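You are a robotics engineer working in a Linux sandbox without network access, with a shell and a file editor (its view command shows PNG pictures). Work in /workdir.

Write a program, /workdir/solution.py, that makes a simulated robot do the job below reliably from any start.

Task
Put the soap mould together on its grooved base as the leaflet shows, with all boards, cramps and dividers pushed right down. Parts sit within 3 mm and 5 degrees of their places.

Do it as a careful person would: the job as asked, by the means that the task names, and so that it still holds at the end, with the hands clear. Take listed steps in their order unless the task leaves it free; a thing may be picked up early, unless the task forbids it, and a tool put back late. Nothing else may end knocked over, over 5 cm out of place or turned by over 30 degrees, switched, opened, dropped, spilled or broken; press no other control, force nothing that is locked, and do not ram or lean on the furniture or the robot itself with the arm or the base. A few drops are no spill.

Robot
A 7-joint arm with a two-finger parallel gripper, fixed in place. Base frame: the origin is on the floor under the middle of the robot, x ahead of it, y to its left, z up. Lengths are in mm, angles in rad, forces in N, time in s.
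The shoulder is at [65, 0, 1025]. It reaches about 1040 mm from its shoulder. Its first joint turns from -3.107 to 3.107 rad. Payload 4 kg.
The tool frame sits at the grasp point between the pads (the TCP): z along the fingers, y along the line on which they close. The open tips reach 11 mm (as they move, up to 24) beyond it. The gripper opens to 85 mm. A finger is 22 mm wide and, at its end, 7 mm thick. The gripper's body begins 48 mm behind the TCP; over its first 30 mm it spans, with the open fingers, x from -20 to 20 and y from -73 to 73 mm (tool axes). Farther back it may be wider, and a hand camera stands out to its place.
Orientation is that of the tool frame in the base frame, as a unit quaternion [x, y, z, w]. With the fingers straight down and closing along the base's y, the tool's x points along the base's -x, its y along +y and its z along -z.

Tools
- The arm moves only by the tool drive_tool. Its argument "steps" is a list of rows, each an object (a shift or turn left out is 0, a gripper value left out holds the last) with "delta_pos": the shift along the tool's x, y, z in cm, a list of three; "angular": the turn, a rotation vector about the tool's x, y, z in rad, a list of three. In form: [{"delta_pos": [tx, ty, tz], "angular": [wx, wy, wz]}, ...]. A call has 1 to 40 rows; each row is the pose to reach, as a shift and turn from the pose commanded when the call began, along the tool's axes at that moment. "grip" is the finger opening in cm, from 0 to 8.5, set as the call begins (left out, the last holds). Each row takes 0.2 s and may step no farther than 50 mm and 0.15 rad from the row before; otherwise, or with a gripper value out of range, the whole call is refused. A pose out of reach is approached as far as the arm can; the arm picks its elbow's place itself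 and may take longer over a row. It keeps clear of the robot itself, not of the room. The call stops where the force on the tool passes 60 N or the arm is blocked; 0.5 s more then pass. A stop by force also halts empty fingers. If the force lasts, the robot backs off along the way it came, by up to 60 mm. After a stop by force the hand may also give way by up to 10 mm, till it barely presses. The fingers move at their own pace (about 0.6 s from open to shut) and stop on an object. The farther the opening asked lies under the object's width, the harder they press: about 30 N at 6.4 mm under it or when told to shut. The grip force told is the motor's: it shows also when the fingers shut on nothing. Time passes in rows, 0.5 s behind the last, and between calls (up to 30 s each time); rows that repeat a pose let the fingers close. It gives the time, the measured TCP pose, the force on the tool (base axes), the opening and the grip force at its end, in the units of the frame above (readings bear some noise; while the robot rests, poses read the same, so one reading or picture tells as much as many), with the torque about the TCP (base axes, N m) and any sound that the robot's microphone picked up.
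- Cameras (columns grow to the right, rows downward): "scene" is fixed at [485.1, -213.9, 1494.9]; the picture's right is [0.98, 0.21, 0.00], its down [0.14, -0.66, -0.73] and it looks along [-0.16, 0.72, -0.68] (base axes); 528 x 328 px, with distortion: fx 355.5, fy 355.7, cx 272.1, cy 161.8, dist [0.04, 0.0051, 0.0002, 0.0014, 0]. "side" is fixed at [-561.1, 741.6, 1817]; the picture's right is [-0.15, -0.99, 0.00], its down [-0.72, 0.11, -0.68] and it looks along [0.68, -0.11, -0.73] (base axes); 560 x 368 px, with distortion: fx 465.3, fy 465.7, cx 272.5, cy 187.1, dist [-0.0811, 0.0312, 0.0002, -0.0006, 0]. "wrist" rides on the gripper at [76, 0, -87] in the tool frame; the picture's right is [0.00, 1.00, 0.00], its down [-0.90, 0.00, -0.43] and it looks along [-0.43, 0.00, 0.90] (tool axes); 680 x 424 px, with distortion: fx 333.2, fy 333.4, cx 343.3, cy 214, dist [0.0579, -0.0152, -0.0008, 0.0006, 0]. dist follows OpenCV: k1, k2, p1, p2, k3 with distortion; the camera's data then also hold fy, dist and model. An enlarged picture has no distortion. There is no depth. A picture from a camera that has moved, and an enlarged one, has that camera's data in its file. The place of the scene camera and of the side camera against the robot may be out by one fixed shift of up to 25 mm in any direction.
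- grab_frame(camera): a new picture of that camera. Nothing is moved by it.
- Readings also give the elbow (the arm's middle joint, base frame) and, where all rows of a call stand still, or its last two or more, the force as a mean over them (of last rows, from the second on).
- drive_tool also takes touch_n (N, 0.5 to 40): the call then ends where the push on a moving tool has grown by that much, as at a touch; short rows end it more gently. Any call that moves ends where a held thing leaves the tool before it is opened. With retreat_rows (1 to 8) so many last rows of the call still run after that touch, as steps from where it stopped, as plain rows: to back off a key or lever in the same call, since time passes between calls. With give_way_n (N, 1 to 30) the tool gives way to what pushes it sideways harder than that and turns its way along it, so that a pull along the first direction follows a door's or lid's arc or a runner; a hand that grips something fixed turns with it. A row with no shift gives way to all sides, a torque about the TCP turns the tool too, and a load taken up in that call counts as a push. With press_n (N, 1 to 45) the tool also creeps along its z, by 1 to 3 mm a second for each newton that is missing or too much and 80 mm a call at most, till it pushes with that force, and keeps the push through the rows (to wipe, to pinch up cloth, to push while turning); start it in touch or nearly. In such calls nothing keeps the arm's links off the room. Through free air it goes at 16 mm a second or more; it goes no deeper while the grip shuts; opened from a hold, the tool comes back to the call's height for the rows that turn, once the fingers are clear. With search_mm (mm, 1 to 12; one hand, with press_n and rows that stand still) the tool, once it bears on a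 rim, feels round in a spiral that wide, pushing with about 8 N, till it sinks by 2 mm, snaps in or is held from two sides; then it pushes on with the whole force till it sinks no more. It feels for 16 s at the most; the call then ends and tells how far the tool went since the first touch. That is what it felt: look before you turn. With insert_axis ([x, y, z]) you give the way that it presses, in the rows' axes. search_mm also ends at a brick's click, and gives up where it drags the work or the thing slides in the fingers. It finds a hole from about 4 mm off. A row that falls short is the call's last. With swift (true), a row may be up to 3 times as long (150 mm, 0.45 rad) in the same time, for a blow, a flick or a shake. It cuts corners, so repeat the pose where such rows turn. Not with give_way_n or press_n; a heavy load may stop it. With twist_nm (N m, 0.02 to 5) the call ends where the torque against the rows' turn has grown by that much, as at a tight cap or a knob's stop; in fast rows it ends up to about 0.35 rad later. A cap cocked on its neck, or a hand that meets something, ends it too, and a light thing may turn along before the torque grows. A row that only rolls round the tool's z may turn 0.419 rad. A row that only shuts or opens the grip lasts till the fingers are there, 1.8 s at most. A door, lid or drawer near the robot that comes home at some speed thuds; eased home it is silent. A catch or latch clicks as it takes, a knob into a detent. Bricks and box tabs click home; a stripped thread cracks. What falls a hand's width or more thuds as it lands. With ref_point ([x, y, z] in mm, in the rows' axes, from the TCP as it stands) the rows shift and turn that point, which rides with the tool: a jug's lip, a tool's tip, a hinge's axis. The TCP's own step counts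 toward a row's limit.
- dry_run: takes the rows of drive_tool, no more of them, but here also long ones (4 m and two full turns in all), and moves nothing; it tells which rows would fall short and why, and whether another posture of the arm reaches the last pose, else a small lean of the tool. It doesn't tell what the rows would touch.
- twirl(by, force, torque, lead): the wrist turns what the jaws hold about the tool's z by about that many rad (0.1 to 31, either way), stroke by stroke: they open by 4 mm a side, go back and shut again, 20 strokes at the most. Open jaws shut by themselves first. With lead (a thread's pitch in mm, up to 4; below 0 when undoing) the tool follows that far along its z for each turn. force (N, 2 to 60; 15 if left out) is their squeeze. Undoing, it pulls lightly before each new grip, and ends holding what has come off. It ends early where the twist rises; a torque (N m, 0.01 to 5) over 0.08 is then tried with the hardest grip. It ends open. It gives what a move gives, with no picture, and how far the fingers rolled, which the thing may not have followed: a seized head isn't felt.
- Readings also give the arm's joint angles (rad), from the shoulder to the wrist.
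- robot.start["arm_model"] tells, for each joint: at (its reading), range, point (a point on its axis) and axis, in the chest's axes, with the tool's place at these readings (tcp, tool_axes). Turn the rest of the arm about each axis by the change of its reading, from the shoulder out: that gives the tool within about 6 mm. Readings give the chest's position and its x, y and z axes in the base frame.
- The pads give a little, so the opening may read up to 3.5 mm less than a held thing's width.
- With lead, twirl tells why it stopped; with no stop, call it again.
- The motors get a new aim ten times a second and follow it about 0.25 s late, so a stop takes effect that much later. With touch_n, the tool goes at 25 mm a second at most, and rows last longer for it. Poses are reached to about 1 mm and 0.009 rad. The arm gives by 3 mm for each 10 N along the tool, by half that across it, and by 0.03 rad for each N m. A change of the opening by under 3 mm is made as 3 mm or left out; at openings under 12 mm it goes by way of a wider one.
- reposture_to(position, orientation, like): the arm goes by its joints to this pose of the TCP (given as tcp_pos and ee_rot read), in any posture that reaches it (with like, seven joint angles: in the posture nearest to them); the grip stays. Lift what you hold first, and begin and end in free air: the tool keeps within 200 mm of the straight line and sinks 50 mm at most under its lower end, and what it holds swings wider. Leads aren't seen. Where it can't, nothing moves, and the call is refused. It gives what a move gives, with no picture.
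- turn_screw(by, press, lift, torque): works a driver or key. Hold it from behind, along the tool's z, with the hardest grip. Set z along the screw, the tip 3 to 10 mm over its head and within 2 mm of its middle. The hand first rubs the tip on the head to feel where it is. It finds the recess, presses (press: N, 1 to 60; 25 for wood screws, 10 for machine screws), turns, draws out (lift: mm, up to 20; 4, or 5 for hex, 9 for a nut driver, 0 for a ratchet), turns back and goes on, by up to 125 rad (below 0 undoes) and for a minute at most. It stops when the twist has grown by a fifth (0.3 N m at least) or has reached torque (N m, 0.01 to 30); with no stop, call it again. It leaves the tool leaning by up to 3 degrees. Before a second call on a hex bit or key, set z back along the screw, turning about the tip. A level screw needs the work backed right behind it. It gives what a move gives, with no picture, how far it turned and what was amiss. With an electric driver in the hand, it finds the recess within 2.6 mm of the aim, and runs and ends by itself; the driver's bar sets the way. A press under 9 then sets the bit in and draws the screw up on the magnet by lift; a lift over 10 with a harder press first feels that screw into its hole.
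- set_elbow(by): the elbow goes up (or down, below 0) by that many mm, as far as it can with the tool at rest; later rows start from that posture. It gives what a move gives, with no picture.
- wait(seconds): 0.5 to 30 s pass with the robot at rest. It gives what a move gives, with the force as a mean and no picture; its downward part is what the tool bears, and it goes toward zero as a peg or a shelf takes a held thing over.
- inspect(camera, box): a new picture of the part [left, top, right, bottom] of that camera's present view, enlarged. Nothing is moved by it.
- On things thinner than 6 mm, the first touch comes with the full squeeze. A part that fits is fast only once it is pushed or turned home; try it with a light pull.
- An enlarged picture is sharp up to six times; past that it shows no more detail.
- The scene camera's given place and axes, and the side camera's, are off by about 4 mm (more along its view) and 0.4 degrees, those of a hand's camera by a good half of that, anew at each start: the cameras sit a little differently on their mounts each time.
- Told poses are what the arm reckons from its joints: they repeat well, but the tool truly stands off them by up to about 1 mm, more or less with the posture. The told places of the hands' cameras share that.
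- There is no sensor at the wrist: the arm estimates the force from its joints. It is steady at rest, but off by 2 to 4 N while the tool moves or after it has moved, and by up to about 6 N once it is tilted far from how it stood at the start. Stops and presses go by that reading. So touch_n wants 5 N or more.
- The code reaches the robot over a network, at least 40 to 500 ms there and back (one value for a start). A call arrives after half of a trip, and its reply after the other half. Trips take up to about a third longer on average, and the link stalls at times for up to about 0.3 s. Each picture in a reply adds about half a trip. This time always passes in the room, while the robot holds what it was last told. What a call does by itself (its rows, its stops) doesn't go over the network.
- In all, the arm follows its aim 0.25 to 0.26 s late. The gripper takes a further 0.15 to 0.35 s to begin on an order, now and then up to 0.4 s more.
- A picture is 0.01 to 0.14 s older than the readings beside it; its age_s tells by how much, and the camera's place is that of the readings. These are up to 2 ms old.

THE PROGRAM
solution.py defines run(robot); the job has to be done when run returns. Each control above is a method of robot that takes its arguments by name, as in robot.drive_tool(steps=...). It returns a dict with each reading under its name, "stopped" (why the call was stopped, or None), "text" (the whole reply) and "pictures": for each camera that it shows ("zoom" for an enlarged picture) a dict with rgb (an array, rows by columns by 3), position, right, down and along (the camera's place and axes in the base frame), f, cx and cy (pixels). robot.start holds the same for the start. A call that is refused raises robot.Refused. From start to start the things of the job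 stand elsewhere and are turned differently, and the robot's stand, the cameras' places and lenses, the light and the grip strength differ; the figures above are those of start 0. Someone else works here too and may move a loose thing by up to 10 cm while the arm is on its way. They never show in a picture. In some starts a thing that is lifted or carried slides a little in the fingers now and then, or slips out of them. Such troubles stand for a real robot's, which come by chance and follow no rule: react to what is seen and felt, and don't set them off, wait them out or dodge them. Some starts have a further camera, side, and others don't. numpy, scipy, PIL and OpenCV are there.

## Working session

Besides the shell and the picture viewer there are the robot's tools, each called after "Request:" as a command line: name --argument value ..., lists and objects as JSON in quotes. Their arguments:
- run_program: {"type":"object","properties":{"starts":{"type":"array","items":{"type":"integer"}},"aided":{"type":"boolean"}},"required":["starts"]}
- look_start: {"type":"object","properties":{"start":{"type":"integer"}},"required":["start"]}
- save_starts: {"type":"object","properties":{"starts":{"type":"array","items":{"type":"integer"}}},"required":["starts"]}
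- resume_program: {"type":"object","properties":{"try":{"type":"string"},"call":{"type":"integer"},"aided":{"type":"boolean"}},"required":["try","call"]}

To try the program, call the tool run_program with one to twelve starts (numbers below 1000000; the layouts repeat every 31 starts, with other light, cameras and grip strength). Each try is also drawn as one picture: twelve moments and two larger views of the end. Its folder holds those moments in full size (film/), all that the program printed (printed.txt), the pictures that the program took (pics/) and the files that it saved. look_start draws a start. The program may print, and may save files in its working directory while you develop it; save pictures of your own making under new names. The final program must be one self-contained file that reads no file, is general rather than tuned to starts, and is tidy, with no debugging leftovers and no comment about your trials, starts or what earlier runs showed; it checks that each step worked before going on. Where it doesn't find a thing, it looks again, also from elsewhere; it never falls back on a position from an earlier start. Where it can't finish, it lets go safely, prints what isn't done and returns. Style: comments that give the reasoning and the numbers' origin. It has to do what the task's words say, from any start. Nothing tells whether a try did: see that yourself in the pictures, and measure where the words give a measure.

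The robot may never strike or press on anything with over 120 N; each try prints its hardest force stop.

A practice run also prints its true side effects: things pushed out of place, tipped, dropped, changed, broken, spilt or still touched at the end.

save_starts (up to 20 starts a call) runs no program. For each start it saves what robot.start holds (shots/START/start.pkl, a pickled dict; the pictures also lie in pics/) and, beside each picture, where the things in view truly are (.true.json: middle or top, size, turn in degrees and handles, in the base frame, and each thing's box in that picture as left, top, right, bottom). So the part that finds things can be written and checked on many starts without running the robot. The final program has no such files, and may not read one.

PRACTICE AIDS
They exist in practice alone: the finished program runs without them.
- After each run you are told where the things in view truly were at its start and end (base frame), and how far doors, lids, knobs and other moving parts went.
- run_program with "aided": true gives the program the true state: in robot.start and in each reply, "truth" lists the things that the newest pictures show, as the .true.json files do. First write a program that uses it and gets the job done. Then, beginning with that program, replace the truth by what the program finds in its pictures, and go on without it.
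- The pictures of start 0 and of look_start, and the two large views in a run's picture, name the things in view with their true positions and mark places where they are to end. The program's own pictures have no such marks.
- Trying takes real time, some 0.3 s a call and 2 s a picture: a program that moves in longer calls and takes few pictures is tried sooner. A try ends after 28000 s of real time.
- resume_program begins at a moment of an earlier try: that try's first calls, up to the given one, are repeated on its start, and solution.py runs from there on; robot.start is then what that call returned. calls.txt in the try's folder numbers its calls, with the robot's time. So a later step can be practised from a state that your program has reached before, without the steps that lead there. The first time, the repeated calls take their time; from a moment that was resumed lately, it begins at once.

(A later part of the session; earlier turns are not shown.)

```bash
cd /workdir && cat src/d_find.py src/e_arm.py
```

```text
# ---------------------------------------------------------------------------------------------
# Finding: a part's top face is a level rectangle of known size, height and colour
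# ---------------------------------------------------------------------------------------------

def rectangles(views, length, width, z):
    """Middles (x + iy) and directions of the rectangles at height z that have one of the views'
    straight lines on a long edge."""
    middles, directions = [np.zeros(0, complex)], [np.zeros(0, complex)]
    for view in views:
        for first, last in view.onto_level(view.segments, z) @ [1, 1j, 0]:
            size = abs(last - first)
            if max(25 + 0.1 * length, 0.6 * width) < size < 1.1 * length:
                along = (last - first) / size
                slack = abs(length - size) / 2 + 2
                places = np.arange(-slack, slack, 2.5) + np.array([[0.5j], [-0.5j]]) * width
                middles.append((first + last) / 2 + along * places.ravel())
                directions.append(np.full(places.size, along))
    return np.concatenate(middles), np.concatenate(directions)


def at_level(flat, z):
    return np.stack([flat.real, flat.imag, np.full(flat.shape, z)], -1)


def coloured(views, points, white):
    """For each row of points, the share that shows wood, or a divider's white."""
    hits = seen = 0.0
    for view in views:
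        cells = view.cells(points)
        if white:
            bench = np.median(view.image[::8, ::8, 2])
            fitting = (abs(view.redness[cells]) < 0.11) & (view.image[cells][..., 2] > 1.7 * bench)
        else:
            fitting = view.redness[cells] > 0.07
        hits, seen = hits + (fitting & view.valid[cells]), seen + view.valid[cells]
    return ((hits + 0.04) / (seen + 0.1)).mean(-1)


def outlined(views, points, along, facing=lambda eye: True):
    """For each row of points, how well edges run through them in the directions `along`."""
    hits = seen = 0.0
    for view in views:
        cells, eye = view.cells(points), view.pose[:3, 3]
        sight = np.cross(points - eye, along) @ view.pose[:3, :2] @ [1, -1j] + 1e-9     # an edge's normal
        counts = view.valid[cells] & facing(eye)
        hits = hits + np.maximum((view.slopes[cells] * sight / sight.conj()).real, 0) * counts
        seen = seen + counts
    return ((hits + 0.03) / (seen + 0.1)).mean(-1)


def top_faces(views, length, width, z, white=False, count=5):
    """The likeliest places of such a face: (score, pose of its middle), the best first."""
    middles, along = (column[:, None] for column in rectangles(views, length, width, z))
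    stations = np.linspace(-0.47, 0.47, 14) * length
    inside = middles + along * (stations + 0.2j * width * (-1) ** np.arange(14))
    score = coloured(views, at_level(inside, z), white)
    middles, along, score = (column[score > 0.55] for column in (middles, along, score))
    for sign in (-1, 1):
        edge = middles + along * (stations + 0.5j * sign * width)
        end = middles + along * (0.5 * sign * length + 1j * width * np.linspace(-0.3, 0.3, 5))
        score = score * outlined(views, at_level(edge, z), at_level(along, 0))
        score = score * (0.2 + 0.8 * outlined(views, at_level(end, z), at_level(1j * along, 0)))
    found = []
    while len(found) < count and score.max(initial=0) > 0.05:
        best = score.argmax()
        middle, direction = middles[best, 0], along[best, 0]
        found.append((score[best], shift(middle.real, middle.imag, z) @ turn(z=np.angle(direction))))
        apart = (middles[:, 0] - middle) / direction
        score[(abs(apart.real) < length / 3) & (abs(apart.imag) < 3 + width / 3)] = 0
    return found


def face_grooves(views, body):
    """Turns a board that is grooved on one face the right way round: seen from above, the
    grooves are dark gaps in its bright top."""
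    shape, link = body.shape, body.link
    gaps = [(x, 4.5, shape.height) for x in (-END_X, END_X)] if shape is SIDE else [(0, 3.5, shape.height)]
    darker = 0.0
    for view, gap in itertools.product(views, gaps):
        pair = carry(body.pose, [gap, np.multiply(gap, (1, -1, 1))])
        if view.sees(pair).all():
            darker += np.diff(view.colours(view.project(pair)[0])[:, 0])[0]
    if darker < 0:
        link.value, link.expected = link.value @ HALF_TURN, link.expected @ HALF_TURN
    return abs(darker)


# ---------------------------------------------------------------------------------------------
# Finding a fallen part: one of its edges is placed by two views, and the part is turned about it
# ---------------------------------------------------------------------------------------------

def new_lines(view, white):
    """The view's straight lines that aren't masked and have a part's colour on a side."""
    lines = view.segments[np.linalg.norm(np.diff(view.segments, axis=1)[:, 0], axis=1) > 18]
    run = np.diff(lines, axis=1)
    aside = 1.5 * run[..., ::-1] * (1, -1) / np.linalg.norm(run, axis=2, keepdims=True)
    pixels = lines[:, :1] + run * np.linspace(0.1, 0.9, 6)[:, None]
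    shares = [coloured([view], view.pose[:3, 3] + 400 * view.rays(pixels + way), white) for way in (aside, -aside)]
    return lines[np.maximum(*shares) > 0.6]


def lines_in_space(views, level, white, count=70):
    """The likeliest straight edges near the bench, each as its two ends."""
    rays, found = [view.rays(new_lines(view, white)) for view in views], [np.zeros((0, 2, 3))]
    for (view, own), (other, theirs) in itertools.permutations(zip(views, rays), 2):
        eye, normals = view.pose[:3, 3], np.cross(theirs[:, 0], theirs[:, 1])
        depths = normals @ (other.pose[:3, 3] - eye) / (own @ normals.T + 1e-9)
        ends = eye + own[:, None] * depths.transpose(0, 2, 1)[..., None]
        # The edge's middle has to lie between the ends of the other view's line, too.
        middles = ends.mean(2) - other.pose[:3, 3]
        between = (np.cross(middles, theirs[:, 0]) * np.cross(middles, theirs[:, 1])).sum(2) < 0
        found.append(ends[between & (abs(ends[..., 2] - level - 165) < 170).all(2)])
    ends = np.concatenate(found)
    ends = ends[np.linalg.norm(ends[:, 1] - ends[:, 0], axis=1) > 28]
    run = np.diff(ends, axis=1)
    score = outlined(views, ends[:, :1] + run * np.linspace(0.05, 0.95, 8)[:, None], run)
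    score *= np.linalg.norm(run[:, 0], axis=1) ** 0.2
    best = []
    while len(best) < count and score.max(initial=0) > 0:
        best.append(ends[score.argmax()])
        first, last = best[-1]
        off = np.linalg.norm(np.cross(ends - first, last - first), axis=2) / np.linalg.norm(last - first)
        score[off.max(1) < 3] = 0
    return best


def likeness(views, shape, places):
    """How much the views look like the shape in each of the places."""
    def placed(points):
        return np.einsum("nij,mj->nmi", places[:, :3, :3], points)

    points, along, outward, inside = shape.landmarks
    views = [view for view in views if view.frames(places[:, :3, 3]).mean() > 0.3]

    def facing(eye):
        local = np.einsum("nij,ni->nj", places[:, :3, :3], eye - places[:, :3, 3])
        return ((local[:, None] - points) * outward).max(2) > 0

    if not views:
        return np.zeros(len(places))
    return (outlined(views, placed(points) + places[:, None, :3, 3], placed(along), facing)
            * coloured(views, placed(inside) + places[:, None, :3, 3], shape in DIVIDERS))


def fallen_places(views, shape, level, count=8):
    """The likeliest poses of a part that may lie in any way, the best first."""
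    corner = shift(0, -shape.width / 2, -shape.height)
    crosswise = turn(y=np.pi / 2) @ shift(shape.length / 2, -shape.width / 2, -shape.height / 2)
    rolls = np.array([way @ turn(x=angle) for way in (np.eye(4), HALF_TURN) for angle in np.arange(0, 6.28, 0.05)])
    rated = []
    for first, last in lines_in_space(views, level, shape in DIVIDERS):
        size = np.linalg.norm(last - first)
        line = pose(Rotation.align_vectors(last - first, (1, 0, 0))[0].as_matrix(), (first + last) / 2)
        for edge, length in ((corner, shape.length), (crosswise, shape.height)):
            turned = line @ rolls
            turned = turned[((turned @ edge)[:, 2] @ np.c_[shape.corners, np.ones(8)].T).min(1) > level - 6]
            if not 0.2 * length < size < length + 15 or not len(turned):
                continue
            slides = np.array([shift(x) for x in lattice(x=(abs(length - size) / 2 + 3, 2.5))[:, 0]])
            for best in turned[np.argsort(-likeness(views, shape, turned @ edge))[:3]]:
                scores = likeness(views, shape, best @ slides @ edge)
                rated.append((scores.max(), best @ slides[scores.argmax()] @ edge))
    found = []
    for _, place in sorted(rated, key=lambda entry: -entry[0]):
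        middle = carry(place, shape.middle)
        if all(np.linalg.norm(middle - carry(other, shape.middle)) > 4 for other in found):
            found.append(place)
    return found[:count]


class Ground:
    """A map, in cells of 10 mm round the base, of where the bench is bare but for the known bodies."""

    def __init__(self, views, level, bodies):
        self.corner = bodies[0].pose[:2, 3] - 800
        points = at_level((np.moveaxis(np.mgrid[:161, :161], 0, -1) * 10 + self.corner) @ [1, 1j], level)
        colours = np.array([np.log(cv2.blur(view.image, (5, 5)).clip(0) + 10)[view.cells(points)] for view in views])
        seen = np.array([view.sees(points, bodies) for view in views])
        colours -= np.median(colours[seen & (colours[..., 0] < colours[..., 1] + 0.05)], axis=0)
        plain = (np.ptp(colours, axis=-1) < 0.25) & (abs(colours.mean(-1) + 0.1) < 0.6)
        bare = ((plain & seen).sum(0) >= 0.6 * seen.sum(0)) & np.any([view.sees(points) for view in views], 0)
        self.bare = ndimage.median_filter(bare, 5)      # scuffs don't count

    def cells(self, points):
        return np.moveaxis(points[..., :2] - self.corner, -1, 0) / 10

    def room(self, bodies):
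        """A function that tells how far points are from these bodies and from all unknown things."""
        free = self.bare.copy()
        for body in bodies:
            hull = cv2.convexHull(np.rint(self.cells(body.corners)[::-1].T).astype(np.int32))
            free &= cv2.fillConvexPoly(np.zeros(free.shape, np.uint8), hull, 1) == 0
        room = 10 * ndimage.distance_transform_edt(free)
        return lambda points: ndimage.map_coordinates(room, self.cells(points), order=1)


# ---------------------------------------------------------------------------------------------
# The arm
# ---------------------------------------------------------------------------------------------

class Trouble(Exception):
    """A step didn't go as it should, so what is known of the bench can't be trusted any more."""


class OutOfReach(Trouble):
    """A joint came to its stop, or the arm to the robot's own body."""


DOWN = turn(x=np.pi)    # the fingers down, the camera toward +x
UPPER_ARM, FOREARM, WRIST = 421.0, 314.5, 309.5     # by the arm's model; the last is on to the TCP
REACH = 731.0           # from the shoulder to the wrist, with the elbow all but straight
GIVE = 0.75             # mm by which the tool lags its aim for each newton, as felt in pushes
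WIND = 3.2              # the last joint turns 3.05 rad each way, and the elbow's swing adds the rest


class Arm:
    """`pose` is where the tool is, and `aim` where it was told to be. They differ by up to half
    a millimetre and a quarter of a degree in free air, and by what the arm gives in a touch."""

    def __init__(self, robot):
        self.robot = robot
        first, second = robot.start["arm_model"]["point"][:2]
        self.shoulder = np.add(robot.start["chest position"], (first[0], first[1], second[2]))
        self._read(robot.start)

    def _read(self, reply):
        self.aim = self.pose = pose(Rotation.from_quat(reply["ee_rot"]).as_matrix(), reply["tcp_pos"])
        self.opening, self.force = reply["grip_width"], np.array(reply["ft_force"])
        self.joints, self.elbow = reply["joint angles"], np.array(reply["elbow"])

    @property
    def lag(self):
        """How far the tool is held up by what it pushes on."""
        return self.pose[2, 3] - self.aim[2, 3]

    @property
    def empty(self):
        """Whether the fingers are shut on nothing; on a divider they read 2.5 mm or more."""
        return self.opening < 1.5

    @property
    def hand(self):
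        return Body(Hand(self.opening), [Link(self.pose)])

    @property
    def limbs(self):
        """All of the arm that may stand in a fixed camera's view."""
        out = [self.hand]
        for first, last in ((self.shoulder, self.elbow), (self.elbow, carry(self.pose, (0, 0, -WRIST)))):
            axes = Rotation.align_vectors(last - first, (0, 0, 1))[0].as_matrix()
            out.append(Body(LIMB, [Link(pose(axes, (first + last) / 2) @ shift(z=-LIMB.height / 2))]))
        return out

    def drive(self, goals, opening=None, touch=None, **options):
        """Goes through the poses, one a row. Tells whether a touch of that many newtons ended
        the move; where no touch is expected, a stop is trouble."""
        if opening is not None:
            options["grip"] = float(np.clip(opening, 0, 85)) / 10
        if touch:
            options["touch_n"] = touch
        steps = [difference(self.aim, goal) for goal in goals]
        rows = [{"delta_pos": (step[:3] / 10).tolist(), "angular": step[3:].tolist()} for step in steps]
        reply = self.robot.drive_tool(steps=rows, **options)
        self._read(reply)
        if "out of reach" in reply["text"]:
            raise OutOfReach("the arm falls short")
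        if not reply["stopped"]:
            self.aim = goals[-1]
        elif not touch:
            raise Trouble(f"the arm stopped ({reply['stopped']})")
        return bool(reply["stopped"])

    def set_opening(self, opening):
        # The gripper may take 0.75 s to begin, hence the rows that stand still.
        self.drive([self.aim] * 4, opening)

    def line(self, goal, pace):
        """The rows of a short move in a straight line, at `pace` mm a row."""
        step = difference(self.aim, goal)
        rows = max(np.linalg.norm(step[:3]) / pace, np.linalg.norm(step[3:]) / 0.08, 1)
        count = min(int(np.ceil(rows)), 40)
        return [self.within_reach(self.aim @ offset(step * (i + 1) / count)) for i in range(count)]

    def straight(self, goal, pace, touch=None):
        return self.drive(self.line(goal, pace), touch=touch)

    def ease_off(self):
        """Takes the push off the tool, so that it doesn't spring ahead as the fingers open."""
        if self.lag > 1.5:
            self.straight(shift(z=self.lag) @ self.aim, 5)

    def polar(self, tool):
        """A pose as bearing and distance from the shoulder, height, the hand's turn against the
        bearing (about the last joint's angle) and its two tilts."""
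        x, y, _ = tool[:3, 3] - self.shoulder
        quaternion = Rotation.from_matrix((tool @ DOWN)[:3, :3]).as_quat()
        yaw = 2 * np.arctan2(quaternion[2], quaternion[3])
        tilts = difference(turn(z=yaw) @ DOWN, tool)[3:5]
        return np.r_[np.arctan2(y, x), np.hypot(x, y), tool[2, 3], wrap(yaw - np.arctan2(y, x)), tilts]

    def from_polar(self, bearing, distance, z, yaw=0.0, roll=0.0, pitch=0.0):
        return (shift(*self.shoulder[:2]) @ turn(z=bearing) @ shift(distance, 0, z)
                @ turn(z=yaw) @ DOWN @ turn(roll, pitch))

    def posture(self, tool):
        """The joint angles for a pose, with the elbow straight up."""
        x, y, z = wrist = carry(tool, (0, 0, -WRIST)) - self.shoulder
        span = np.clip(np.linalg.norm(wrist), 200, REACH)
        bend = np.arccos((span ** 2 - UPPER_ARM ** 2 - FOREARM ** 2) / (2 * UPPER_ARM * FOREARM))
        slant = np.arctan2(np.hypot(x, y), z) - np.angle(UPPER_ARM + FOREARM * np.exp(1j * bend))
        hand = turn(y=-slant - bend) @ turn(z=-np.arctan2(y, x)) @ tool
        return np.array([np.arctan2(y, x), slant, 0, bend, np.arctan2(-hand[1, 2], hand[0, 2]),
                         np.arccos(hand[2, 2].clip(-1, 1)), np.arctan2(hand[2, 1], hand[2, 0])])

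    def lean(self, tool, hinge):
        """The least turn about the x axis of `hinge` that brings the tool's pose within reach:
        its angle, and the turn as it applies to poses in the base frame."""
        angles = np.outer(np.arange(0, 1.2, 0.004), (1, -1)).ravel()
        wrist, shoulder = carry(inverse(hinge), [carry(tool, (0, 0, -WRIST)), self.shoulder])
        across = complex(*wrist[1:]) * np.exp(1j * angles) - complex(*shoulder[1:])
        within = np.hypot(abs(across), wrist[0] - shoulder[0]) <= REACH
        angle = angles[within.argmax() if within.any() else -1]
        return angle, hinge @ turn(x=angle) @ inverse(hinge)

    def within_reach(self, tool):
        """The pose itself or, if it is too far or would bend the wrist to its stop at 2.04 rad,
        the same with the fingers leaning outward."""
        hinge = shift(*tool[:3, 3]) @ turn(z=self.polar(tool)[0] + np.pi / 2)
        tool = self.lean(tool, hinge)[1] @ tool
        return hinge @ turn(x=min(1.97 - self.posture(tool)[5], 0)) @ inverse(hinge) @ tool

    def arc(self, first, last):
        """The rows round the shoulder between two poses in polar form."""
        def path(shares):
            return [self.within_reach(self.from_polar(*first + (last - first) * s)) for s in shares]

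        marks = path(np.linspace(0, 1, 11))
        legs = np.array([difference(a, b) for a, b in zip(marks, marks[1:])]).reshape(-1, 2, 3)
        # A row may make 50 mm and 0.15 rad; the first and last two are shorter, for a soft ride.
        count = int(np.ceil(10 * (np.linalg.norm(legs, axis=2) / (44, 0.125)).max())) + 2
        speeds = np.minimum(3, np.minimum(np.arange(count) + 1, count - np.arange(count)))
        return path(np.cumsum(speeds) / speeds.sum())

    def route(self, start, goals):
        """The rows by way of the goals, without winding the last joint through its stop."""
        first, wound = self.polar(start), self.joints[6] + self.joints[4] * np.cos(self.joints[5])
        first[3] = wound + wrap(first[3] - wound)
        for last in map(self.polar, goals):
            nearest = first[3] + wrap(last[3] - first[3])
            if abs(nearest) < max(WIND, abs(first[3]) + 0.05):
                last[3] = nearest
            yield from self.arc(first, last)
            first = last

    def swing(self, *goals, opening=None, lead=()):
        """A move through free air by way of the goals, after the rows `lead`."""
        batch = []
        for row in [*lead, *self.route(lead[-1] if lead else self.pose, goals)]:
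            if len(batch) == 39 or batch and np.linalg.norm(difference(self.aim, batch[-1])[3:]) > 2.9:
                self.drive(batch, opening)
                batch = []
            batch.append(row)
        self.drive(batch + batch[-1:], opening)
        # The aim is only reckoned, so it is kept from drifting off.
        limit = np.array(spread(0.6, 0.005))
        self.aim = self.pose @ offset(np.clip(difference(self.pose, self.aim), -limit, limit))

    def untwist(self):
        """A swung elbow or a flipped shoulder or wrist doesn't come back by itself, and soon brings
        a joint to its stop. This needs 50 mm of free air under the hand."""
        goal = self.within_reach(shift(z=30) @ self.pose)
        if abs(self.joints - self.posture(goal))[:6].max() > 0.9:
            with contextlib.suppress(self.robot.Refused):
                self._read(self.robot.reposture_to(position=goal[:3, 3].tolist(), like=self.posture(goal).tolist(),
                                                   orientation=Rotation.from_matrix(goal[:3, :3]).as_quat().tolist()))
```

```bash
cd /workdir && cat src/f_bench.py
```

```text
# ---------------------------------------------------------------------------------------------
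# The bench: what stands where
# ---------------------------------------------------------------------------------------------

# Expected errors, per axis in mm and rad.
POSTURE = spread(0.5, 0.0015)                       # of a told pose of the hand
STANDING = (5, 5, 0.1, 1e-3, 1e-3, 0.03)            # of a part on the bench, in a survey
CLOSE_UP = (1, 1, 0.02, 1e-4, 1e-4, 0.008)          # of the same, from look to look
FALLEN = spread(1.5, 0.02)                          # of a part that may lie in any way
SEATED = (0.3, 0.3, 0.1, 0.004, 0.001, 0.003)       # of a part in the mould, from look to look
PROUD = (0.3, 0.3, 1.5, 0.004, 0.012, 0.003)        # of the same, if it may not be right down
HELD = (0.5, 0.4, 0.4, 0.002, 0.012, 0.004)         # of a part between the pads
SEEN = 0.5              # a part in its place has a support of 0.6 to 0.9, a wrong place under 0.45
LOOK_DOWN = 0.445       # the pitch of the hand at which its camera looks straight down


class Bench:
    def __init__(self, arm, seats):
        self.arm, self.seats = arm, seats
        pictures = arm.robot.start["pictures"]
        self.hand = Link(arm.pose)
        self.mount = Link(inverse(arm.pose) @ camera_pose(pictures["wrist"]), spread(2.5, 0.005))
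        # The fixed camera is aimed at the work, which lies about a hand's length under the shoulder.
        scene = camera_pose(pictures["scene"])
        ahead = (arm.shoulder[2] - 250 - scene[2, 3]) / scene[2, 2]
        self.bearing = arm.polar(shift(*carry(scene, (0, 0, ahead))) @ DOWN)[0]
        self.top = self.scene = self.base = self.holder = self.held = self.ground = None
        self.loose, self.fallen, self.log = [], set(), []
        self.failed = []        # poses of the tool at which a grasp came to nothing
        self.surveys = itertools.count()

    @property
    def seated(self):
        return [seat.part for seat in self.seats if seat.part]

    @property
    def missing(self):
        """The shapes of the kit whose place isn't known."""
        shapes = [seat.shape for seat in self.seats if not seat.part]
        for part in self.loose + [self.held] * bool(self.held):
            shapes.remove(part.shape)
        return shapes

    @property
    def level(self):
        return self.top.value[2, 3]

    @property
    def mould(self):
        return [self.base] + self.seated

    @property
    def highest(self):
        return max(body.corners[:, 2].max() for body in self.but(self.held))

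    def but(self, *bodies):
        """All known bodies but these."""
        known = self.mould + self.loose + [self.holder, self.held]
        return [body for body in known if body and body not in bodies]

    def settle(self, seat, part):
        """Takes a part to be right down in a seat, wherever it has wandered within its play."""
        wandered = difference(self.base.pose @ seat.place, part.pose) * (1, 1, 0, 0, 0, 1)
        part.attach(self.base.links, seat.place @ offset(wandered), SEATED)
        seat.part, self.loose = part, [other for other in self.loose if other is not part]

    def lay(self, part, place):
        """Takes a part to lie anyhow at a place. Its link's axes are the bench's own."""
        part.attach([self.top], inverse(self.top.value) @ place, FALLEN, pose(place[:3, :3].T, part.shape.middle))
        self.fallen.add(part)
        return part

    def take(self, part, grasp):
        """Takes a part to be held. The pads square it up crosswise, and leave it as it is between them."""
        planned = inverse(grasp.tool) @ grasp.pivot
        within = difference(planned, inverse(self.hand.value) @ part.pose @ grasp.pivot) * (1, 0, 1, 0, 1, 0)
        part.attach([self.hand], planned @ offset(within) @ inverse(grasp.pivot), HELD, grasp.pivot)
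        self.loose.remove(part)
        self.held = part

    def seat_under(self, part):
        """The open seat that a part has already entered, if any."""
        seats = (seat for seat in self.seats if seat.shape is part.shape and not seat.part)
        return next((seat for seat in seats if seat.takes(self.base, part)), None)

    def tool_for(self, place):
        """The tool's pose that brings the held part to a place."""
        return place @ inverse(chained(self.held.links[1:])[-1])

    def look(self):
        picture = self.arm.robot.grab_frame(camera="wrist")["pictures"]["wrist"]
        # The camera's told place is finer than the reading of the tool's pose.
        self.hand.value = self.arm.pose = camera_pose(picture) @ inverse(self.mount.expected)
        return View(picture, [Link(self.arm.pose, POSTURE), self.mount], [self.arm.hand])

    def enlarge(self, whole, points, times):
        """The part of a view round these points, enlarged by so many times at the most."""
        pixels = whole.project(points)[0]
        share = np.clip((np.ptp(pixels, axis=0) / whole.size).max(), 1 / times, 1)
        half = (whole.size * share / 2).astype(int)
        middle = np.clip((pixels.min(0) + pixels.max(0)) // 2, half, whole.size - half).astype(int)
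        camera, screens = ("scene", self.arm.limbs) if whole is self.scene else ("wrist", [self.arm.hand])
        reply = self.arm.robot.inspect(camera=camera, box=np.r_[middle - half, middle + half].tolist())
        picture = reply["pictures"]["zoom"]
        aside = Link(inverse(camera_pose(whole.picture)) @ camera_pose(picture))
        return View(picture, whole.links + [aside], screens)

    # -- Surveys ------------------------------------------------------------------------------

    def view_from(self, bearing, distance, height, yaw=0.0, pitch=LOOK_DOWN):
        """A view from so far round from the shoulder, so far out and at least so high over it."""
        arm = self.arm
        z = max(arm.shoulder[2] + height, self.highest + 70 if self.base else 0)
        with contextlib.suppress(OutOfReach):       # a view from near there does as well
            if arm.pose[2, 3] < z - 50:
                arm.swing(shift(z=z - 30 - arm.pose[2, 3]) @ arm.pose)
            arm.untwist()
            arm.swing(arm.from_polar(bearing, distance, z, yaw, 0, pitch), opening=None if self.scene else 85)
        return self.look()

    def look_round(self, *bodies):
        """Enlarged views of some bodies from their left and right, and by the fixed camera."""
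        corners = np.concatenate([body.corners for body in bodies])
        bearing, distance = self.arm.polar(shift(*corners.mean(0)) @ DOWN)[:2]
        frame = corners + 25 * np.sign(corners - corners.mean(0))
        views = [self.enlarge(self.view_from(bearing + aside / distance, distance - 90, -50), frame, 3)
                 for aside in (130, -130)]
        return views + [self.enlarge(self.scene, frame, 6)]

    def survey(self):
        """Finds the base and the parts. A view covers about 600 by 300 mm, so two arcs
        of them cover the arm's reach; if something is missing, more views are taken."""
        stops = [(b, 420, 50) for b in (0.75, 0.25, -0.25, -0.75)]
        stops += [(b, 650, 50) for b in (-0.75, -0.25, 0.25, 0.75)]
        if not self.scene:
            # Views with the hand turned far both ways tell how the camera truly sits on it.
            stops += [(0.25, 600, 15, 1.3, 0.2), (-0.25, 600, 15, -1.3, 0.2)]
        more = [(b, 560, 50) for b in (-1.1, -0.5, 0, 0.5, 1.1)] + [(b, 780, 50) for b in (1.0, 0.55)]
        views, middle = [], self.bearing + 0.2 * np.sin(2.4 * next(self.surveys))      # each time from elsewhere
        for round_ in (stops, more):
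            views += [self.view_from(middle + bearing, *rest) for bearing, *rest in round_]
            if self.find_base(views):
                self.find_parts(views)
                if not self.missing:
                    break
        if not self.base or support(views, self.mould, self.loose)[0] < SEEN:
            raise Trouble("the base is not to be seen")
        self.ground = Ground(views, self.level, self.but())
        if not self.scene:
            self.top.expect(self.top.value, spread(0.7, 0.002))
            self.place_scene_camera()
        self.loose = [part for part in self.loose if part not in self.fallen or self.examine(part)]

    def place_scene_camera(self):
        """The fixed camera may be 30 mm off its told place; the known things tell where it is."""
        picture = self.arm.robot.grab_frame(camera="scene")["pictures"]["scene"]
        link = Link(inverse(self.top.value) @ camera_pose(picture), spread(15, 0.007))
        self.scene, bodies = View(picture, [self.top, link], self.arm.limbs), self.but()
        steps = lattice(x=(42, 1.5), y=(42, 1.5), z=(30, 10))
        link.value = link.value @ offset(search([self.scene], bodies, link, steps)[0])
        fit([self.scene], bodies, [link], reach=4)
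        views = [self.enlarge(self.scene, np.concatenate([body.corners for body in some]), 6)
                 for some in (bodies, [self.base])]
        fit(views, bodies, [link], reach=2)

    def adjust(self, views, bodies, reach):
        """Fits the bodies, and with them the errors in the told poses of the views."""
        links = [body.link for body in bodies] + [view.links[0] for view in views]
        fit(views, bodies, links, self.but(self.held, *bodies), reach)

    def calibrate(self, views, bodies, reach):
        """The same, and the bench's height and the camera's place on the hand as well. The
        finger pads, which the camera sees, tie it to the tool."""
        fingers = Link(np.eye(4), spread(0.3, 0.002))
        pads = [Body(PAD, [fingers, Link(shift(0, sign * (self.arm.opening + PAD.width) / 2,
                                               Hand(self.arm.opening).tip - PAD.height))])
                for sign in (-1, 1)]
        own = [View(view.picture, [self.mount]) for view in views[::4]]
        links = [body.link for body in bodies] + [view.links[0] for view in views]
        fit(own, pads, [self.mount], reach=3)
        fit(views + own, bodies + pads, links + [self.top, self.mount, fingers], reach=reach)

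    def find_base(self, views):
        if self.base:
            self.adjust(views, self.mould, 3)
            if support(views, self.mould)[0] > SEEN:
                return True
        # The bench's height is unknown at first: the one at which the views agree is taken.
        levels = [self.level] if self.base else self.arm.shoulder[2] - np.arange(230, 340, 8)
        faces = [face for z in levels for face in top_faces(views, BASE.length, BASE.width, z + BASE.height)]
        for _, face in sorted(faces, key=lambda face: -face[0])[:4]:
            place = face @ shift(z=-BASE.height)
            if self.base:
                if abs(wrap(heading(place) - heading(self.base.pose))) > np.pi / 2:
                    place = place @ HALF_TURN
                self.base.link.expect(inverse(self.top.value) @ place, STANDING)
                base = self.base
                self.adjust(views, [base], 4)
            else:
                self.top = Link(shift(*place[:3, 3]), (0.01, 0.01, 10, 1e-3, 1e-3, 1e-5))
                base = self.stand(BASE, place)
                self.calibrate(views, [base], 6)
            if support(views, [base] + self.seated)[0] > SEEN:
                self.base = base
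                return True
        return False

    def stand(self, shape, place):
        return Body(shape, [self.top, Link(inverse(self.top.value) @ place, STANDING)])

    def find_parts(self, views):
        """First the parts that clearly stand, the long ones before the short ones that would also
        match a stretch of them. Then the rest, among the edges that are left over."""
        self.loose = []
        for shape in sorted(set(self.missing), key=lambda shape: -shape.length):
            self.accept(views, self.standing(views, shape), SEEN + 0.15)
        self.find_holder(views)
        (self.adjust if self.scene else self.calibrate)(views, self.but(self.held), 2)
        for shape in self.missing:
            self.find_stray(views, shape)
        for seat in self.seats:
            if seat.part and support(views, [seat.part], self.but(seat.part, self.held))[0] < SEEN - 0.15:
                part, seat.part = seat.part, None
                if not self.find_stray(views, seat.shape):      # it is only hidden, then
                    seat.part = part

    def standing(self, views, shape):
        """Guesses at a part that stands on the bench or, if it is a divider, in the holder."""
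        white = shape in DIVIDERS
        z = self.level + shape.height + RACK_FLOOR * white
        for face in top_faces(views, shape.length, shape.width, z, white, 8):
            body = self.stand(shape, face[1] @ shift(z=-shape.height))
            fit(views, [body], [body.link], self.but(self.held), 3)
            if shape.one_sided:
                face_grooves(views, body)
            yield body

    def lying(self, views, shape):
        """Guesses at a part that lies anyhow, on the bench or on other things."""
        others = self.but(self.held)
        for place in fallen_places(views, shape, self.level):
            body = self.lay(Body(shape, [self.top]), place)
            fit(views, [body], [body.link], others, 3)
            points = carry(body.pose, shape.outline)
            if abs(min(points[:, 2].min() - self.level, *(clearance(b.shape, b.pose, points) for b in others))) < 4:
                yield body

    def accept(self, views, guesses, least):
        """Takes the best guesses for missing parts, and tells whether there were any."""
        count = len(self.loose)
        rated = [(*support(views, [body], self.but(self.held), 0.5), body) for body in guesses]
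        for shown, amount, body in sorted(rated, key=lambda entry: (0.45 - entry[0]) * entry[1]):
            self.log.append((body.shape.name, body in self.fallen, shown, amount, body))
            if (body.shape in self.missing and shown > least and amount > 12
                    and not any(body.overlaps(other) for other in self.but(self.held))):
                self.loose.append(body)
        return len(self.loose) > count

    def find_stray(self, views, shape):
        views = [view.without(self.but(self.held)) for view in views]
        return shape in self.missing and (self.accept(views, self.standing(views, shape), SEEN + 0.15)
                                          or self.accept(views, self.lying(views, shape), SEEN + 0.1))

    def find_holder(self, views):
        """The holder is where it was, or stands across the dividers with each of them in a slot."""
        places = [body.pose @ turn(z=np.pi / 2) @ shift(x, 0, -RACK_FLOOR)
                  for body in self.loose if body.shape in DIVIDERS for x in RACK_X]
        guesses = [self.stand(HOLDER, place) for place in places[:len(RACK_X)]] + [self.holder] * bool(self.holder)
        others = self.but(self.held, self.holder)
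        for guess in guesses:
            fit(views, [guess], [guess.link], others, 3)
        self.holder = max(guesses, key=lambda guess: support(views, [guess], others)[0], default=None)

    def examine(self, part):
        """Measures a fallen part in enlarged views from both sides. Only these show by its grooves
        and slots which way round it lies."""
        shape, views, others = part.shape, self.look_round(part), self.but(part)
        guesses = [self.lay(Body(shape, [self.top]), part.pose @ shift(*shape.middle) @ turn(*axis)
                            @ shift(*-shape.middle)) for axis in np.pi * np.eye(4, 3)]
        rated = []
        for guess in guesses:
            guess.link.spread = np.array(spread(6, 0.06))
            for reach in (6, 1.5):
                fit(views, [guess], [guess.link], others, reach)
            shown, amount = support(views, [guess], others, 0.7)
            if shape is not END or guess.pose[2, 2] >= 0:       # an end board is alike both ways up
                rated.append(((shown - 0.45) * amount, shown, guess.pose))
        _, shown, place = max(rated, key=lambda entry: entry[0])
        self.lay(part, place)
        return shown > SEEN

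    # -- Close looks --------------------------------------------------------------------------

    def look_at(self, *bodies):
        """The hand's camera lies in a held part's plane, and tells best where it is crosswise. The
        fixed camera sees it from aside, with its height and pitch."""
        wrist = self.look()
        corners = np.concatenate([body.corners for body in bodies])
        return [wrist, self.enlarge(self.scene, corners + 12 * np.sign(corners - corners.mean(0)), 6)]

    def track(self, views, bodies, *lattices):
        """Fits bodies where they were last known; the first carries the rest. It is moved by a step
        of each lattice only if that matches the pictures clearly better. Tells whether it is there."""
        first, links, others = bodies[0].link, [body.link for body in bodies], self.but(*bodies)
        if bodies[0] is not self.held:      # the bench seems to move as the error of the told pose changes
            links.append(self.top)

        def state():
            return first.expected, [link.value for link in links]

        def restore(expected, values):
            first.expected = expected
            for link, value in zip(links, values):
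                link.value = value

        def settle():
            fit(views, bodies, links, others, 1.0)
            shown, amount = support(views, bodies, others)
            return shown * (amount > 3), state()

        before, guess = state(), first.value
        shown, best = settle()
        for steps in lattices:
            restore(*before)
            first.value = guess
            step, gain = search(views, bodies, first, steps, others)
            if gain > 2:
                guess = guess @ offset(step)
        if guess is not before[1][0]:
            first.expect(guess, first.spread)
            moved = settle()
            if moved[0] > shown + 0.03:
                shown, best = moved
        restore(*(best if shown > SEEN else before))
        return shown > SEEN

    def see_part(self, part):
        views = self.look_at(part) if part in self.fallen else [self.look()]
        part.link.spread = np.array(FALLEN if part in self.fallen else CLOSE_UP)
        if not self.track(views, [part], lattice(x=(5, 0.5), y=(4, 0.5), yaw=(0.015, 0.005))):
            raise Trouble(f"the {part.shape.name} is no longer where it was")

    def see_mould(self, views):
        self.base.link.expect(self.base.link.value, CLOSE_UP)
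        for seat in self.seats:
            if seat.part:
                self.settle(seat, seat.part)
        if not self.track(views, self.mould, lattice(x=(4, 0.5), y=(4, 0.5), yaw=(0.012, 0.004))):
            raise Trouble("the base is no longer where it was")

    def see_seated(self, views, seat):
        """How far each end of the part in a seat stands proud."""
        part = seat.part
        part.link.spread = np.array(PROUD)
        self.track(views, [part] + self.but(part, self.holder, *self.loose), lattice(z=(12, 0.5), pitch=(0.05, 0.005)))
        if support(views, [part], self.but(part))[0] < SEEN - 0.1:
            raise Trouble(f"the {part.shape.name} is not in its place")
        return carry(inverse(self.base.pose) @ part.pose, part.shape.feet)[:, 2] - seat.floor

    def see_held(self, views):
        """A part may slide and turn between the pads: its long edges tell how far down and round,
        and then its ends how far along."""
        if self.arm.empty:
            raise Trouble(f"the {self.held.shape.name} is not in the fingers")
        link, last = self.held.link, self.held.link.value
        steps = lattice(z=(25, 0.5), pitch=(0.2, 0.005)), lattice(x=(20, 0.25), z=(1.5, 0.5), pitch=(0.015, 0.005))
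        for pitch in (*np.outer((0.3, 0.6, 0.9, 1.2), (1, -1)).ravel(), 0):
            if self.track(views, [self.held], *steps):
                return
            link.expect(last @ turn(y=pitch), HELD)
        raise Trouble(f"the {self.held.shape.name} has shifted in the fingers")
```

```bash
cd /workdir && cat src/g_plan.py
```

```text
# ---------------------------------------------------------------------------------------------
# The plan: where each part goes, and how it is held on the way
# ---------------------------------------------------------------------------------------------

RIM = GROOVE_FLOOR + SIDE.height        # the top of the sides and ends, over the base's underside


class Seat:
    """A part's place on the base, and the way down to it.

    `gates` are the heights of the part's foot, from the top down, at which it enters a joint.
    The parts in the seats `bounds` hold it lengthwise, and those in `guides` crosswise. The fingers
    let go `early` by so many mm where they would otherwise meet another part.
    """

    def __init__(self, shape, place, gates, bounds=(), guides=(), early=0.0):
        self.shape, self.place, self.gates, self.floor = shape, place, gates, place[2, 3]
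        self.release = self.floor + early
        self.bounds, self.guides = bounds, guides
        self.part = None

    def ways_round(self):
        return [self.place] if self.shape.one_sided else [self.place, self.place @ HALF_TURN]

    def takes(self, base, part):
        """Whether a loose part stands on the way into this seat; if so, that way round is kept."""
        for place in self.ways_round():
            off = inverse(base.pose @ place) @ part.pose
            misses = abs(carry(off, self.shape.feet) - self.shape.feet)
            if part.upright and misses[:, :2].max() < 5 and misses[:, 2].min() < self.gates[0] - self.floor - 1:
                self.place = place
                return True
        return False

    def bearing_points(self, base, neighbours):
        """The points of this seat's middle line that lie in the neighbours, as drawn and as the
        neighbours really sit within their own play."""
        drawn, real = [], []
        for other in neighbours:
            point = carry(self.place, ((inverse(self.place) @ other.place)[0, 3], 0, 0))
            drawn.append(np.r_[point[:2], RIM])
            real.append(carry(inverse(base.pose) @ other.part.pose @ inverse(other.place), drawn[-1]))
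        return carry(inverse(self.place), drawn), carry(inverse(self.place), real)

    def aim(self, base, z):
        """Where the part has to be, with its foot at height z, to pass midway between all."""
        along = across = yaw = 0.0
        if self.bounds:
            drawn, real = self.bearing_points(base, self.bounds)
            along = (real - drawn)[:, 0].mean()
        if self.guides:
            drawn, real = self.bearing_points(base, self.guides)
            across = real[:, 1].mean()
            if len(self.guides) == 2:
                yaw = (real[1, 1] - real[0, 1]) / (real[1, 0] - real[0, 0])
        return base.pose @ self.place @ shift(along, across, z - self.floor) @ turn(z=yaw)


def leaflet():
    """The leaflet's steps in their order, each a list of seats."""
    def both_ways(place):
        return place, HALF_TURN @ place

    def crosswise(x, z):
        return shift(x, 0, z) @ turn(z=np.pi / 2)

    floor, notch = BASE.height, GROOVE_FLOOR + NOTCH_FLOOR
    sides = [Seat(SIDE, place, [floor]) for place in both_ways(shift(0, -SIDE_Y, GROOVE_FLOOR))]
    ends = [Seat(END, place, [RIM], sides, sides) for place in both_ways(crosswise(END_X, floor))]
    cramps = [Seat(CRAMP, place, [RIM, RIM - CRAMP_LEG], sides, sides, early=3.5)
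              for place in both_ways(crosswise(CRAMP_X, notch - CRAMP_LEG))]
    long = [Seat(LONG, shift(z=floor), [RIM], ends, ends)]
    shorts = [Seat(SHORT, crosswise(x, floor), [floor + LONG.height, RIM, floor + SLOT_DEPTH],
                   sides + 2 * long, long, early=27) for x in SLOT_X]
    return [sides, ends, cramps, long, shorts]


# How far the finger tips reach under a part's top. Only their last 17 mm are slim, and a cramp
# is let go with its top just 16 mm over the end board, which leaves no room for a finger beside it.
DEPTHS = {SIDE: (30, 17), END: (28, 17), CRAMP: (15,), LONG: (28,), SHORT: (25,)}
PITCHES = (0, 0.15, -0.15, 0.3, -0.3, 0.45, -0.45, 0.65)     # of the hand, in the part's plane
GAP = 5.5           # between a part and each open finger
OFF_MIDDLE = 60     # held farther from its middle, a board turns between the pads by its weight


class Grasp:
    """A way to hold a shape; `tool` is the tool's pose in the shape's frame.

    The hand comes over the face toward which `face` turns the shape's z, and shuts along where it
    turns the y. The camera is over the end at `sign` times x, and the fingers stand `x` from the
    middle toward that end. A `skew` turns the hand about the tip of one finger, the other deeper.
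    """

    def __init__(self, shape, sign, x, pitch, depth, face=np.eye(4), skew=0.0):
        self.shape, self.x, self.pitch, self.depth = shape, x, pitch, depth
        core = shape.core
        _, self.width, height = np.ptp(carry(inverse(face), core.corners), axis=0)
        self.by_edges = self.width > shape.width + 1
        floor = shift(z=shape.height - core.height / 2) @ face @ shift(z=height / 2 - depth)
        edge = shift(y=np.sign(skew) * self.width / 2)
        self.width *= np.cos(skew)
        floor = floor @ edge @ turn(x=skew) @ shift(y=-np.sign(skew) * self.width / 2) @ turn(z=np.pi * (sign < 0))
        tips = floor @ shift(x, 0, PAD.length / 2 * abs(np.sin(pitch))) @ DOWN @ turn(y=pitch)
        self.tool = tips @ shift(z=-Hand(self.width).tip)
        self.pivot = pose(floor[:3, :3], carry(tips, (0, 0, -depth / 2)))
        # The hand's way out, for each mm that it draws off the face.
        self.out = face[:3, 2] if face[2, 2] > 0.9 else -tips[:3, 2] / np.cos(pitch)
        self.cost = 12 * abs(pitch) + 60 * abs(skew) + abs(x) / (2 if shape in TIGHT else 6) - depth / 2

    def drawn_out(self, place, by):
        return shift(*place[:3, :3] @ self.out * by)

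    def at_pick(self, arm, place):
        """The tool's pose, opening and lean at a part that stands there. Beyond its upright reach
        the hand leans across the part, which then tips toward it as the fingers shut."""
        tool, hinge, over = place @ self.tool, place @ self.pivot, self.drawn_out(place, self.depth + 10)
        roll = arm.lean(over @ tool, over @ hinge)[0]
        opening = self.width + 2 * GAP + 45 * abs(roll)
        return hinge @ turn(x=roll) @ inverse(hinge) @ tool, opening, roll

    def roll_at(self, arm, place):
        """How far the held part has to lean for the arm to bring its foot there."""
        return arm.lean(place @ self.tool, place)[0]


def grasps(shape, mount):
    """The ways to hold a shape by its top. To tell where it is lengthwise, the camera has to see an
    end, slot or groove of it; over the fingers, the picture spans slopes of -0.63 to 0.09."""
    edges = shape.edges
    marks = edges[(edges[:, 0, 2] == shape.height) & (edges[:, 0, 1] != edges[:, 1, 1]), 0]
    places = [x for x in range(-OFF_MIDDLE, OFF_MIDDLE + 1, 5) if abs(x) < shape.length / 2 - 19]
    for way in itertools.product((1, -1), places, PITCHES, DEPTHS[shape]):
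        grasp = Grasp(shape, *way)
        _, down, ahead = carry(inverse(grasp.tool @ mount), marks).T
        if ((down > -0.52 * ahead) & (down < 0)).any():
            yield grasp


def obstacles(bodies, near):
    """The points of the bodies that a hand at this point might touch."""
    points = np.concatenate([carry(body.pose, body.shape.outline) for body in bodies])
    return points[np.linalg.norm(points - near, axis=1) < 330]


def repetition(bench, tool):
    """A cost for trying a grasp again much as it has failed before."""
    return sum(150 * np.exp(-np.square(difference(tool, failed) / spread(25, 0.3)).sum()) for failed in bench.failed)


def awkwardness(arm, tool, opening, points):
    """A cost that grows as the hand comes within 6 mm of a point and as its last joint nears its stop."""
    room = clearance(Hand(opening), tool, points[points[:, 2] > tool[2, 3] - 45])
    return max(6 - room, 0) ** 2 + 10 * max(abs(arm.polar(tool)[3]) - 2.7, 0)


def choose(bench, seats, parts):
    """The seat to fill next, with the part, grasp and way round for it. Parts are shared out
    among all the open seats, so that the last one isn't left with a part that doesn't suit it."""
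    arm, shape = bench.arm, seats[0].shape
    ways = list(grasps(shape, bench.mount.value))

    def pick_costs(part):
        place = part.pose
        points = obstacles(bench.but(part), carry(place, shape.middle))
        for grasp in ways:
            tool, opening, roll = grasp.at_pick(arm, place)
            yield grasp.cost + 60 * abs(roll) + awkwardness(arm, tool, opening, points) + repetition(bench, tool) / 8

    def put_costs(seat, place):
        points = obstacles(bench.but(*parts), carry(place, shape.middle))
        over, low = (place @ shift(z=z - seat.floor) for z in (seat.gates[0] + 8, seat.release + 2))
        for grasp in ways:
            yield (400 * abs(grasp.roll_at(arm, over))
                   + awkwardness(arm, low @ grasp.tool, shape.width + 2 * GAP, points))

    picks, best = {part: list(pick_costs(part)) for part in parts}, {}
    for seat in seats:
        puts = np.array([list(put_costs(seat, bench.base.pose @ place)) for place in seat.ways_round()])
        for part in parts:
            costs = puts + picks[part]
            i, j = np.unravel_index(costs.argmin(), costs.shape)
            best[seat, part] = costs[i, j], picks[part][j], seat, part, ways[j], seat.ways_round()[i]
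    shares = [[best[pair] for pair in zip(order, parts)] for order in itertools.permutations(seats)]
    share = min(shares, key=lambda moves: sum(move[0] for move in moves))
    return min(share, key=lambda move: move[1])[2:]


# ---------------------------------------------------------------------------------------------
# Setting a fallen part up again
#
# The hand can lean by 45 degrees each way, so one grasp turns a part by a quarter. One that lies
# flat is taken by its edges and stood on its end. Then it can be taken by its faces and set upright.
# ---------------------------------------------------------------------------------------------

QUARTERS = np.arange(4) * np.pi / 2
HOPELESS = 400          # a cost; a plain turn comes to about 100, a move that is out of reach to over 400
OVERHEAD = 130.0        # mm; from so high over the bench, clear of all that stands on it, a part is set down


def all_grasps(shape):
    faces = [turn(y=angle) for angle in QUARTERS] + [turn(x=angle) for angle in QUARTERS[1::2]]
    for face in faces:
        length, width, height = np.ptp(carry(inverse(face), shape.core.corners), axis=0)
        by_edges = width > shape.width + 1
        places = np.linspace(-1, 1, 2 * int(np.sqrt(length) / 3.3) + 1) * np.clip(length / 2 - 16, 0, 100)
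        depths = (max(height - 3, 3.7),) if by_edges else (min(height - 3, 28), 12)
        skews = (0, 0.3, -0.3) if by_edges else (0,)
        for *way, skew in itertools.product((1, -1), places, (0, 0.4, -0.4, 0.78, -0.78), depths, skews):
            yield Grasp(shape, *way, face, skew)


def strain(bench, tool, opening):
    """A cost that grows as the hand meets the bench, and as the arm nears its limits there or on
    the way up: its reach, the stops of its wrist, and the straight wrist, at which that flips over."""
    arm = bench.arm
    lowest = tool[2, 3] + (Hand(opening).boxes * tool[2, :3]).min(1).sum(1).min()
    total = 8 * max(bench.level - lowest, 0) ** 2 + 50 * np.arccos(-tool[2, 2].clip(-1, 1)) ** 8
    for at in (tool, shift(z=OVERHEAD) @ tool):
        span = np.linalg.norm(carry(at, (0, 0, -WRIST)) - arm.shoulder)
        *_, twist, bend, spin = arm.posture(at)
        yaw = arm.polar(at)[3]
        excess = [(span + 25 - REACH) / 80, bend - 1.8, abs(yaw) - 2.8]
        excess += [abs(twist) - 1.6, abs(spin) - 2.7, abs(spin - yaw) - 2] if bend > 0.6 else [0.1, abs(yaw) - 2]
        total += 2000 * (np.maximum(excess, 0) ** 2).sum()
    return total


def rests(bench, part, by_edges):
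    """Poses to set a part down in, each with a cost for lack of room and for the work that is left."""
    arm, shape, room_at = bench.arm, part.shape, bench.ground.room(bench.but(part))
    spots = np.array([arm.from_polar(bench.bearing + bearing, distance, bench.level)[:3, 3]
                      for bearing in np.arange(-1.1, 1.1, 0.03) for distance in range(480, 660, 15)])

    def on_bench(lie):
        points = carry(lie, shape.landmarks[0] - shape.middle)
        room = room_at(spots[:, None] + points).min(1).clip(0, 90)
        spot = np.argmax(room - 0.02 * np.linalg.norm(spots - bench.base.pose[:3, 3], axis=1))
        return 1500 / (room[spot] + 2), shift(*spots[spot]) @ shift(z=-points[:, 2].min()) @ lie @ shift(*-shape.middle)

    def left_on_end(place):
        """It has then to be taken by its faces, from over its top edge; if it stands on its end
        already, nothing is gained."""
        grasp = Grasp(shape, np.sign(place[2, 0]), 0, -0.78, 20)
        return (60 + 250 * (abs(part.pose[2, 0]) > 0.95)
                + min(strain(bench, place @ grasp.tool @ turn(z=angle), 20) for angle in (0, np.pi)))

    for yaw in bench.bearing + np.arange(12) * np.pi / 6:
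        yield on_bench(turn(z=yaw))
        for angle in QUARTERS[1::2]:
            cost, place = on_bench(turn(z=yaw) @ turn(x=angle))
            yield cost + 300, place
            if not (by_edges and shape in DIVIDERS):
                cost, place = on_bench(turn(z=yaw) @ turn(y=angle))
                yield cost + left_on_end(place), place
    if by_edges and shape in DIVIDERS:
        # A divider won't stand on its end alone, but the gap between an end board and its cramp holds it.
        gap = (END_X + END.width / 2 + CRAMP_X - CRAMP.width / 2) / 2
        for x, yaw, angle in itertools.product((gap, -gap), QUARTERS[1::2], QUARTERS[1::2]):
            place = (bench.base.pose @ shift(x, 0, BASE.height + shape.length / 2) @ turn(z=yaw) @ turn(y=angle)
                     @ shift(*-shape.middle))
            yield 20 + left_on_end(place), place


def hardship(bench, part, grasp, place):
    """The cost of holding a part in some place: the arm's strain, and the lack of room for the hand."""
    opening = grasp.width + 2 * GAP
    tools = [grasp.drawn_out(place, by) @ place @ grasp.tool for by in (0, grasp.depth + 20)]
    total = strain(bench, tools[0], opening) + repetition(bench, tools[0])
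    if total < HOPELESS:
        hand, others = Hand(opening), bench.but(part)
        points = obstacles(others, tools[0][:3, 3])
        room = min(clearance(hand, tool, points) for tool in tools)
        tips = carry(tools[0], [(x, y * (opening / 2 + 4), hand.tip) for x in (-11, 11) for y in (-1, 1)])
        sunk = min(clearance(body.shape, body.pose, tips) for body in others)
        total += 3 * max(4 - room, 0) ** 2 + 8 * min(sunk, 0) ** 2
    return total


def choose_rest(bench, part, picks, limit=HOPELESS):
    """The best of some grasps, each given with its cost so far, and a pose to set the part down in."""
    places = {by_edges: list(rests(bench, part, by_edges)) for by_edges in {grasp.by_edges for _, grasp in picks}}
    least, best = limit, None
    for first, grasp in sorted(picks, key=lambda pick: pick[0]):
        for left, place in places[grasp.by_edges]:
            hanging = (place @ grasp.pivot)[2, 3] - carry(place, part.shape.middle)[2] > OFF_MIDDLE
            if first + left < least and (place @ grasp.tool)[2, 2] < -0.3 and (abs(grasp.x) <= OFF_MIDDLE or hanging):
                total = first + left + hardship(bench, part, grasp, place)
                if total < least:
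                    least, best = total, (grasp, place)
    bench.least = least
    return best


def choose_turn(bench, part):
    """A grasp on a fallen part, and a pose nearer to upright to set it down in."""
    ways = [grasp for grasp in all_grasps(part.shape) if (part.pose @ grasp.tool)[2, 2] < -0.3
            and clearance(Hand(grasp.width + 2 * GAP), grasp.tool, part.shape.outline) > 3]
    return choose_rest(bench, part, [(grasp.cost + hardship(bench, part, grasp, part.pose), grasp) for grasp in ways])


def choose_drag(bench, part):
    """A straight way along the bench, past all other things, that brings a part into the open
    and to about 600 mm from the shoulder, where the hand can lean most freely."""
    others = bench.but(part)
    room_at, points = bench.ground.room(others), carry(part.pose, part.shape.outline[::3])
    rated = []
    for angle in np.arange(24) * np.pi / 12:
        for way in np.outer(np.arange(10, 330, 10), (np.cos(angle), np.sin(angle), 0)):
            if min(clearance(body.shape, body.pose, points + way) for body in others) < -2.5:
                break
            off = abs(np.linalg.norm((points.mean(0) + way - bench.arm.shoulder)[:2]) - 600)
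            if np.linalg.norm(way) > 25:
                rated.append((min(room_at(points + way).min(), 40) - off ** 2 / 300 - np.linalg.norm(way) / 20, way))
    if not rated:
        raise Trouble(f"the {part.shape.name} lies where it can't be taken")
    return max(rated, key=lambda entry: entry[0])[1]
```

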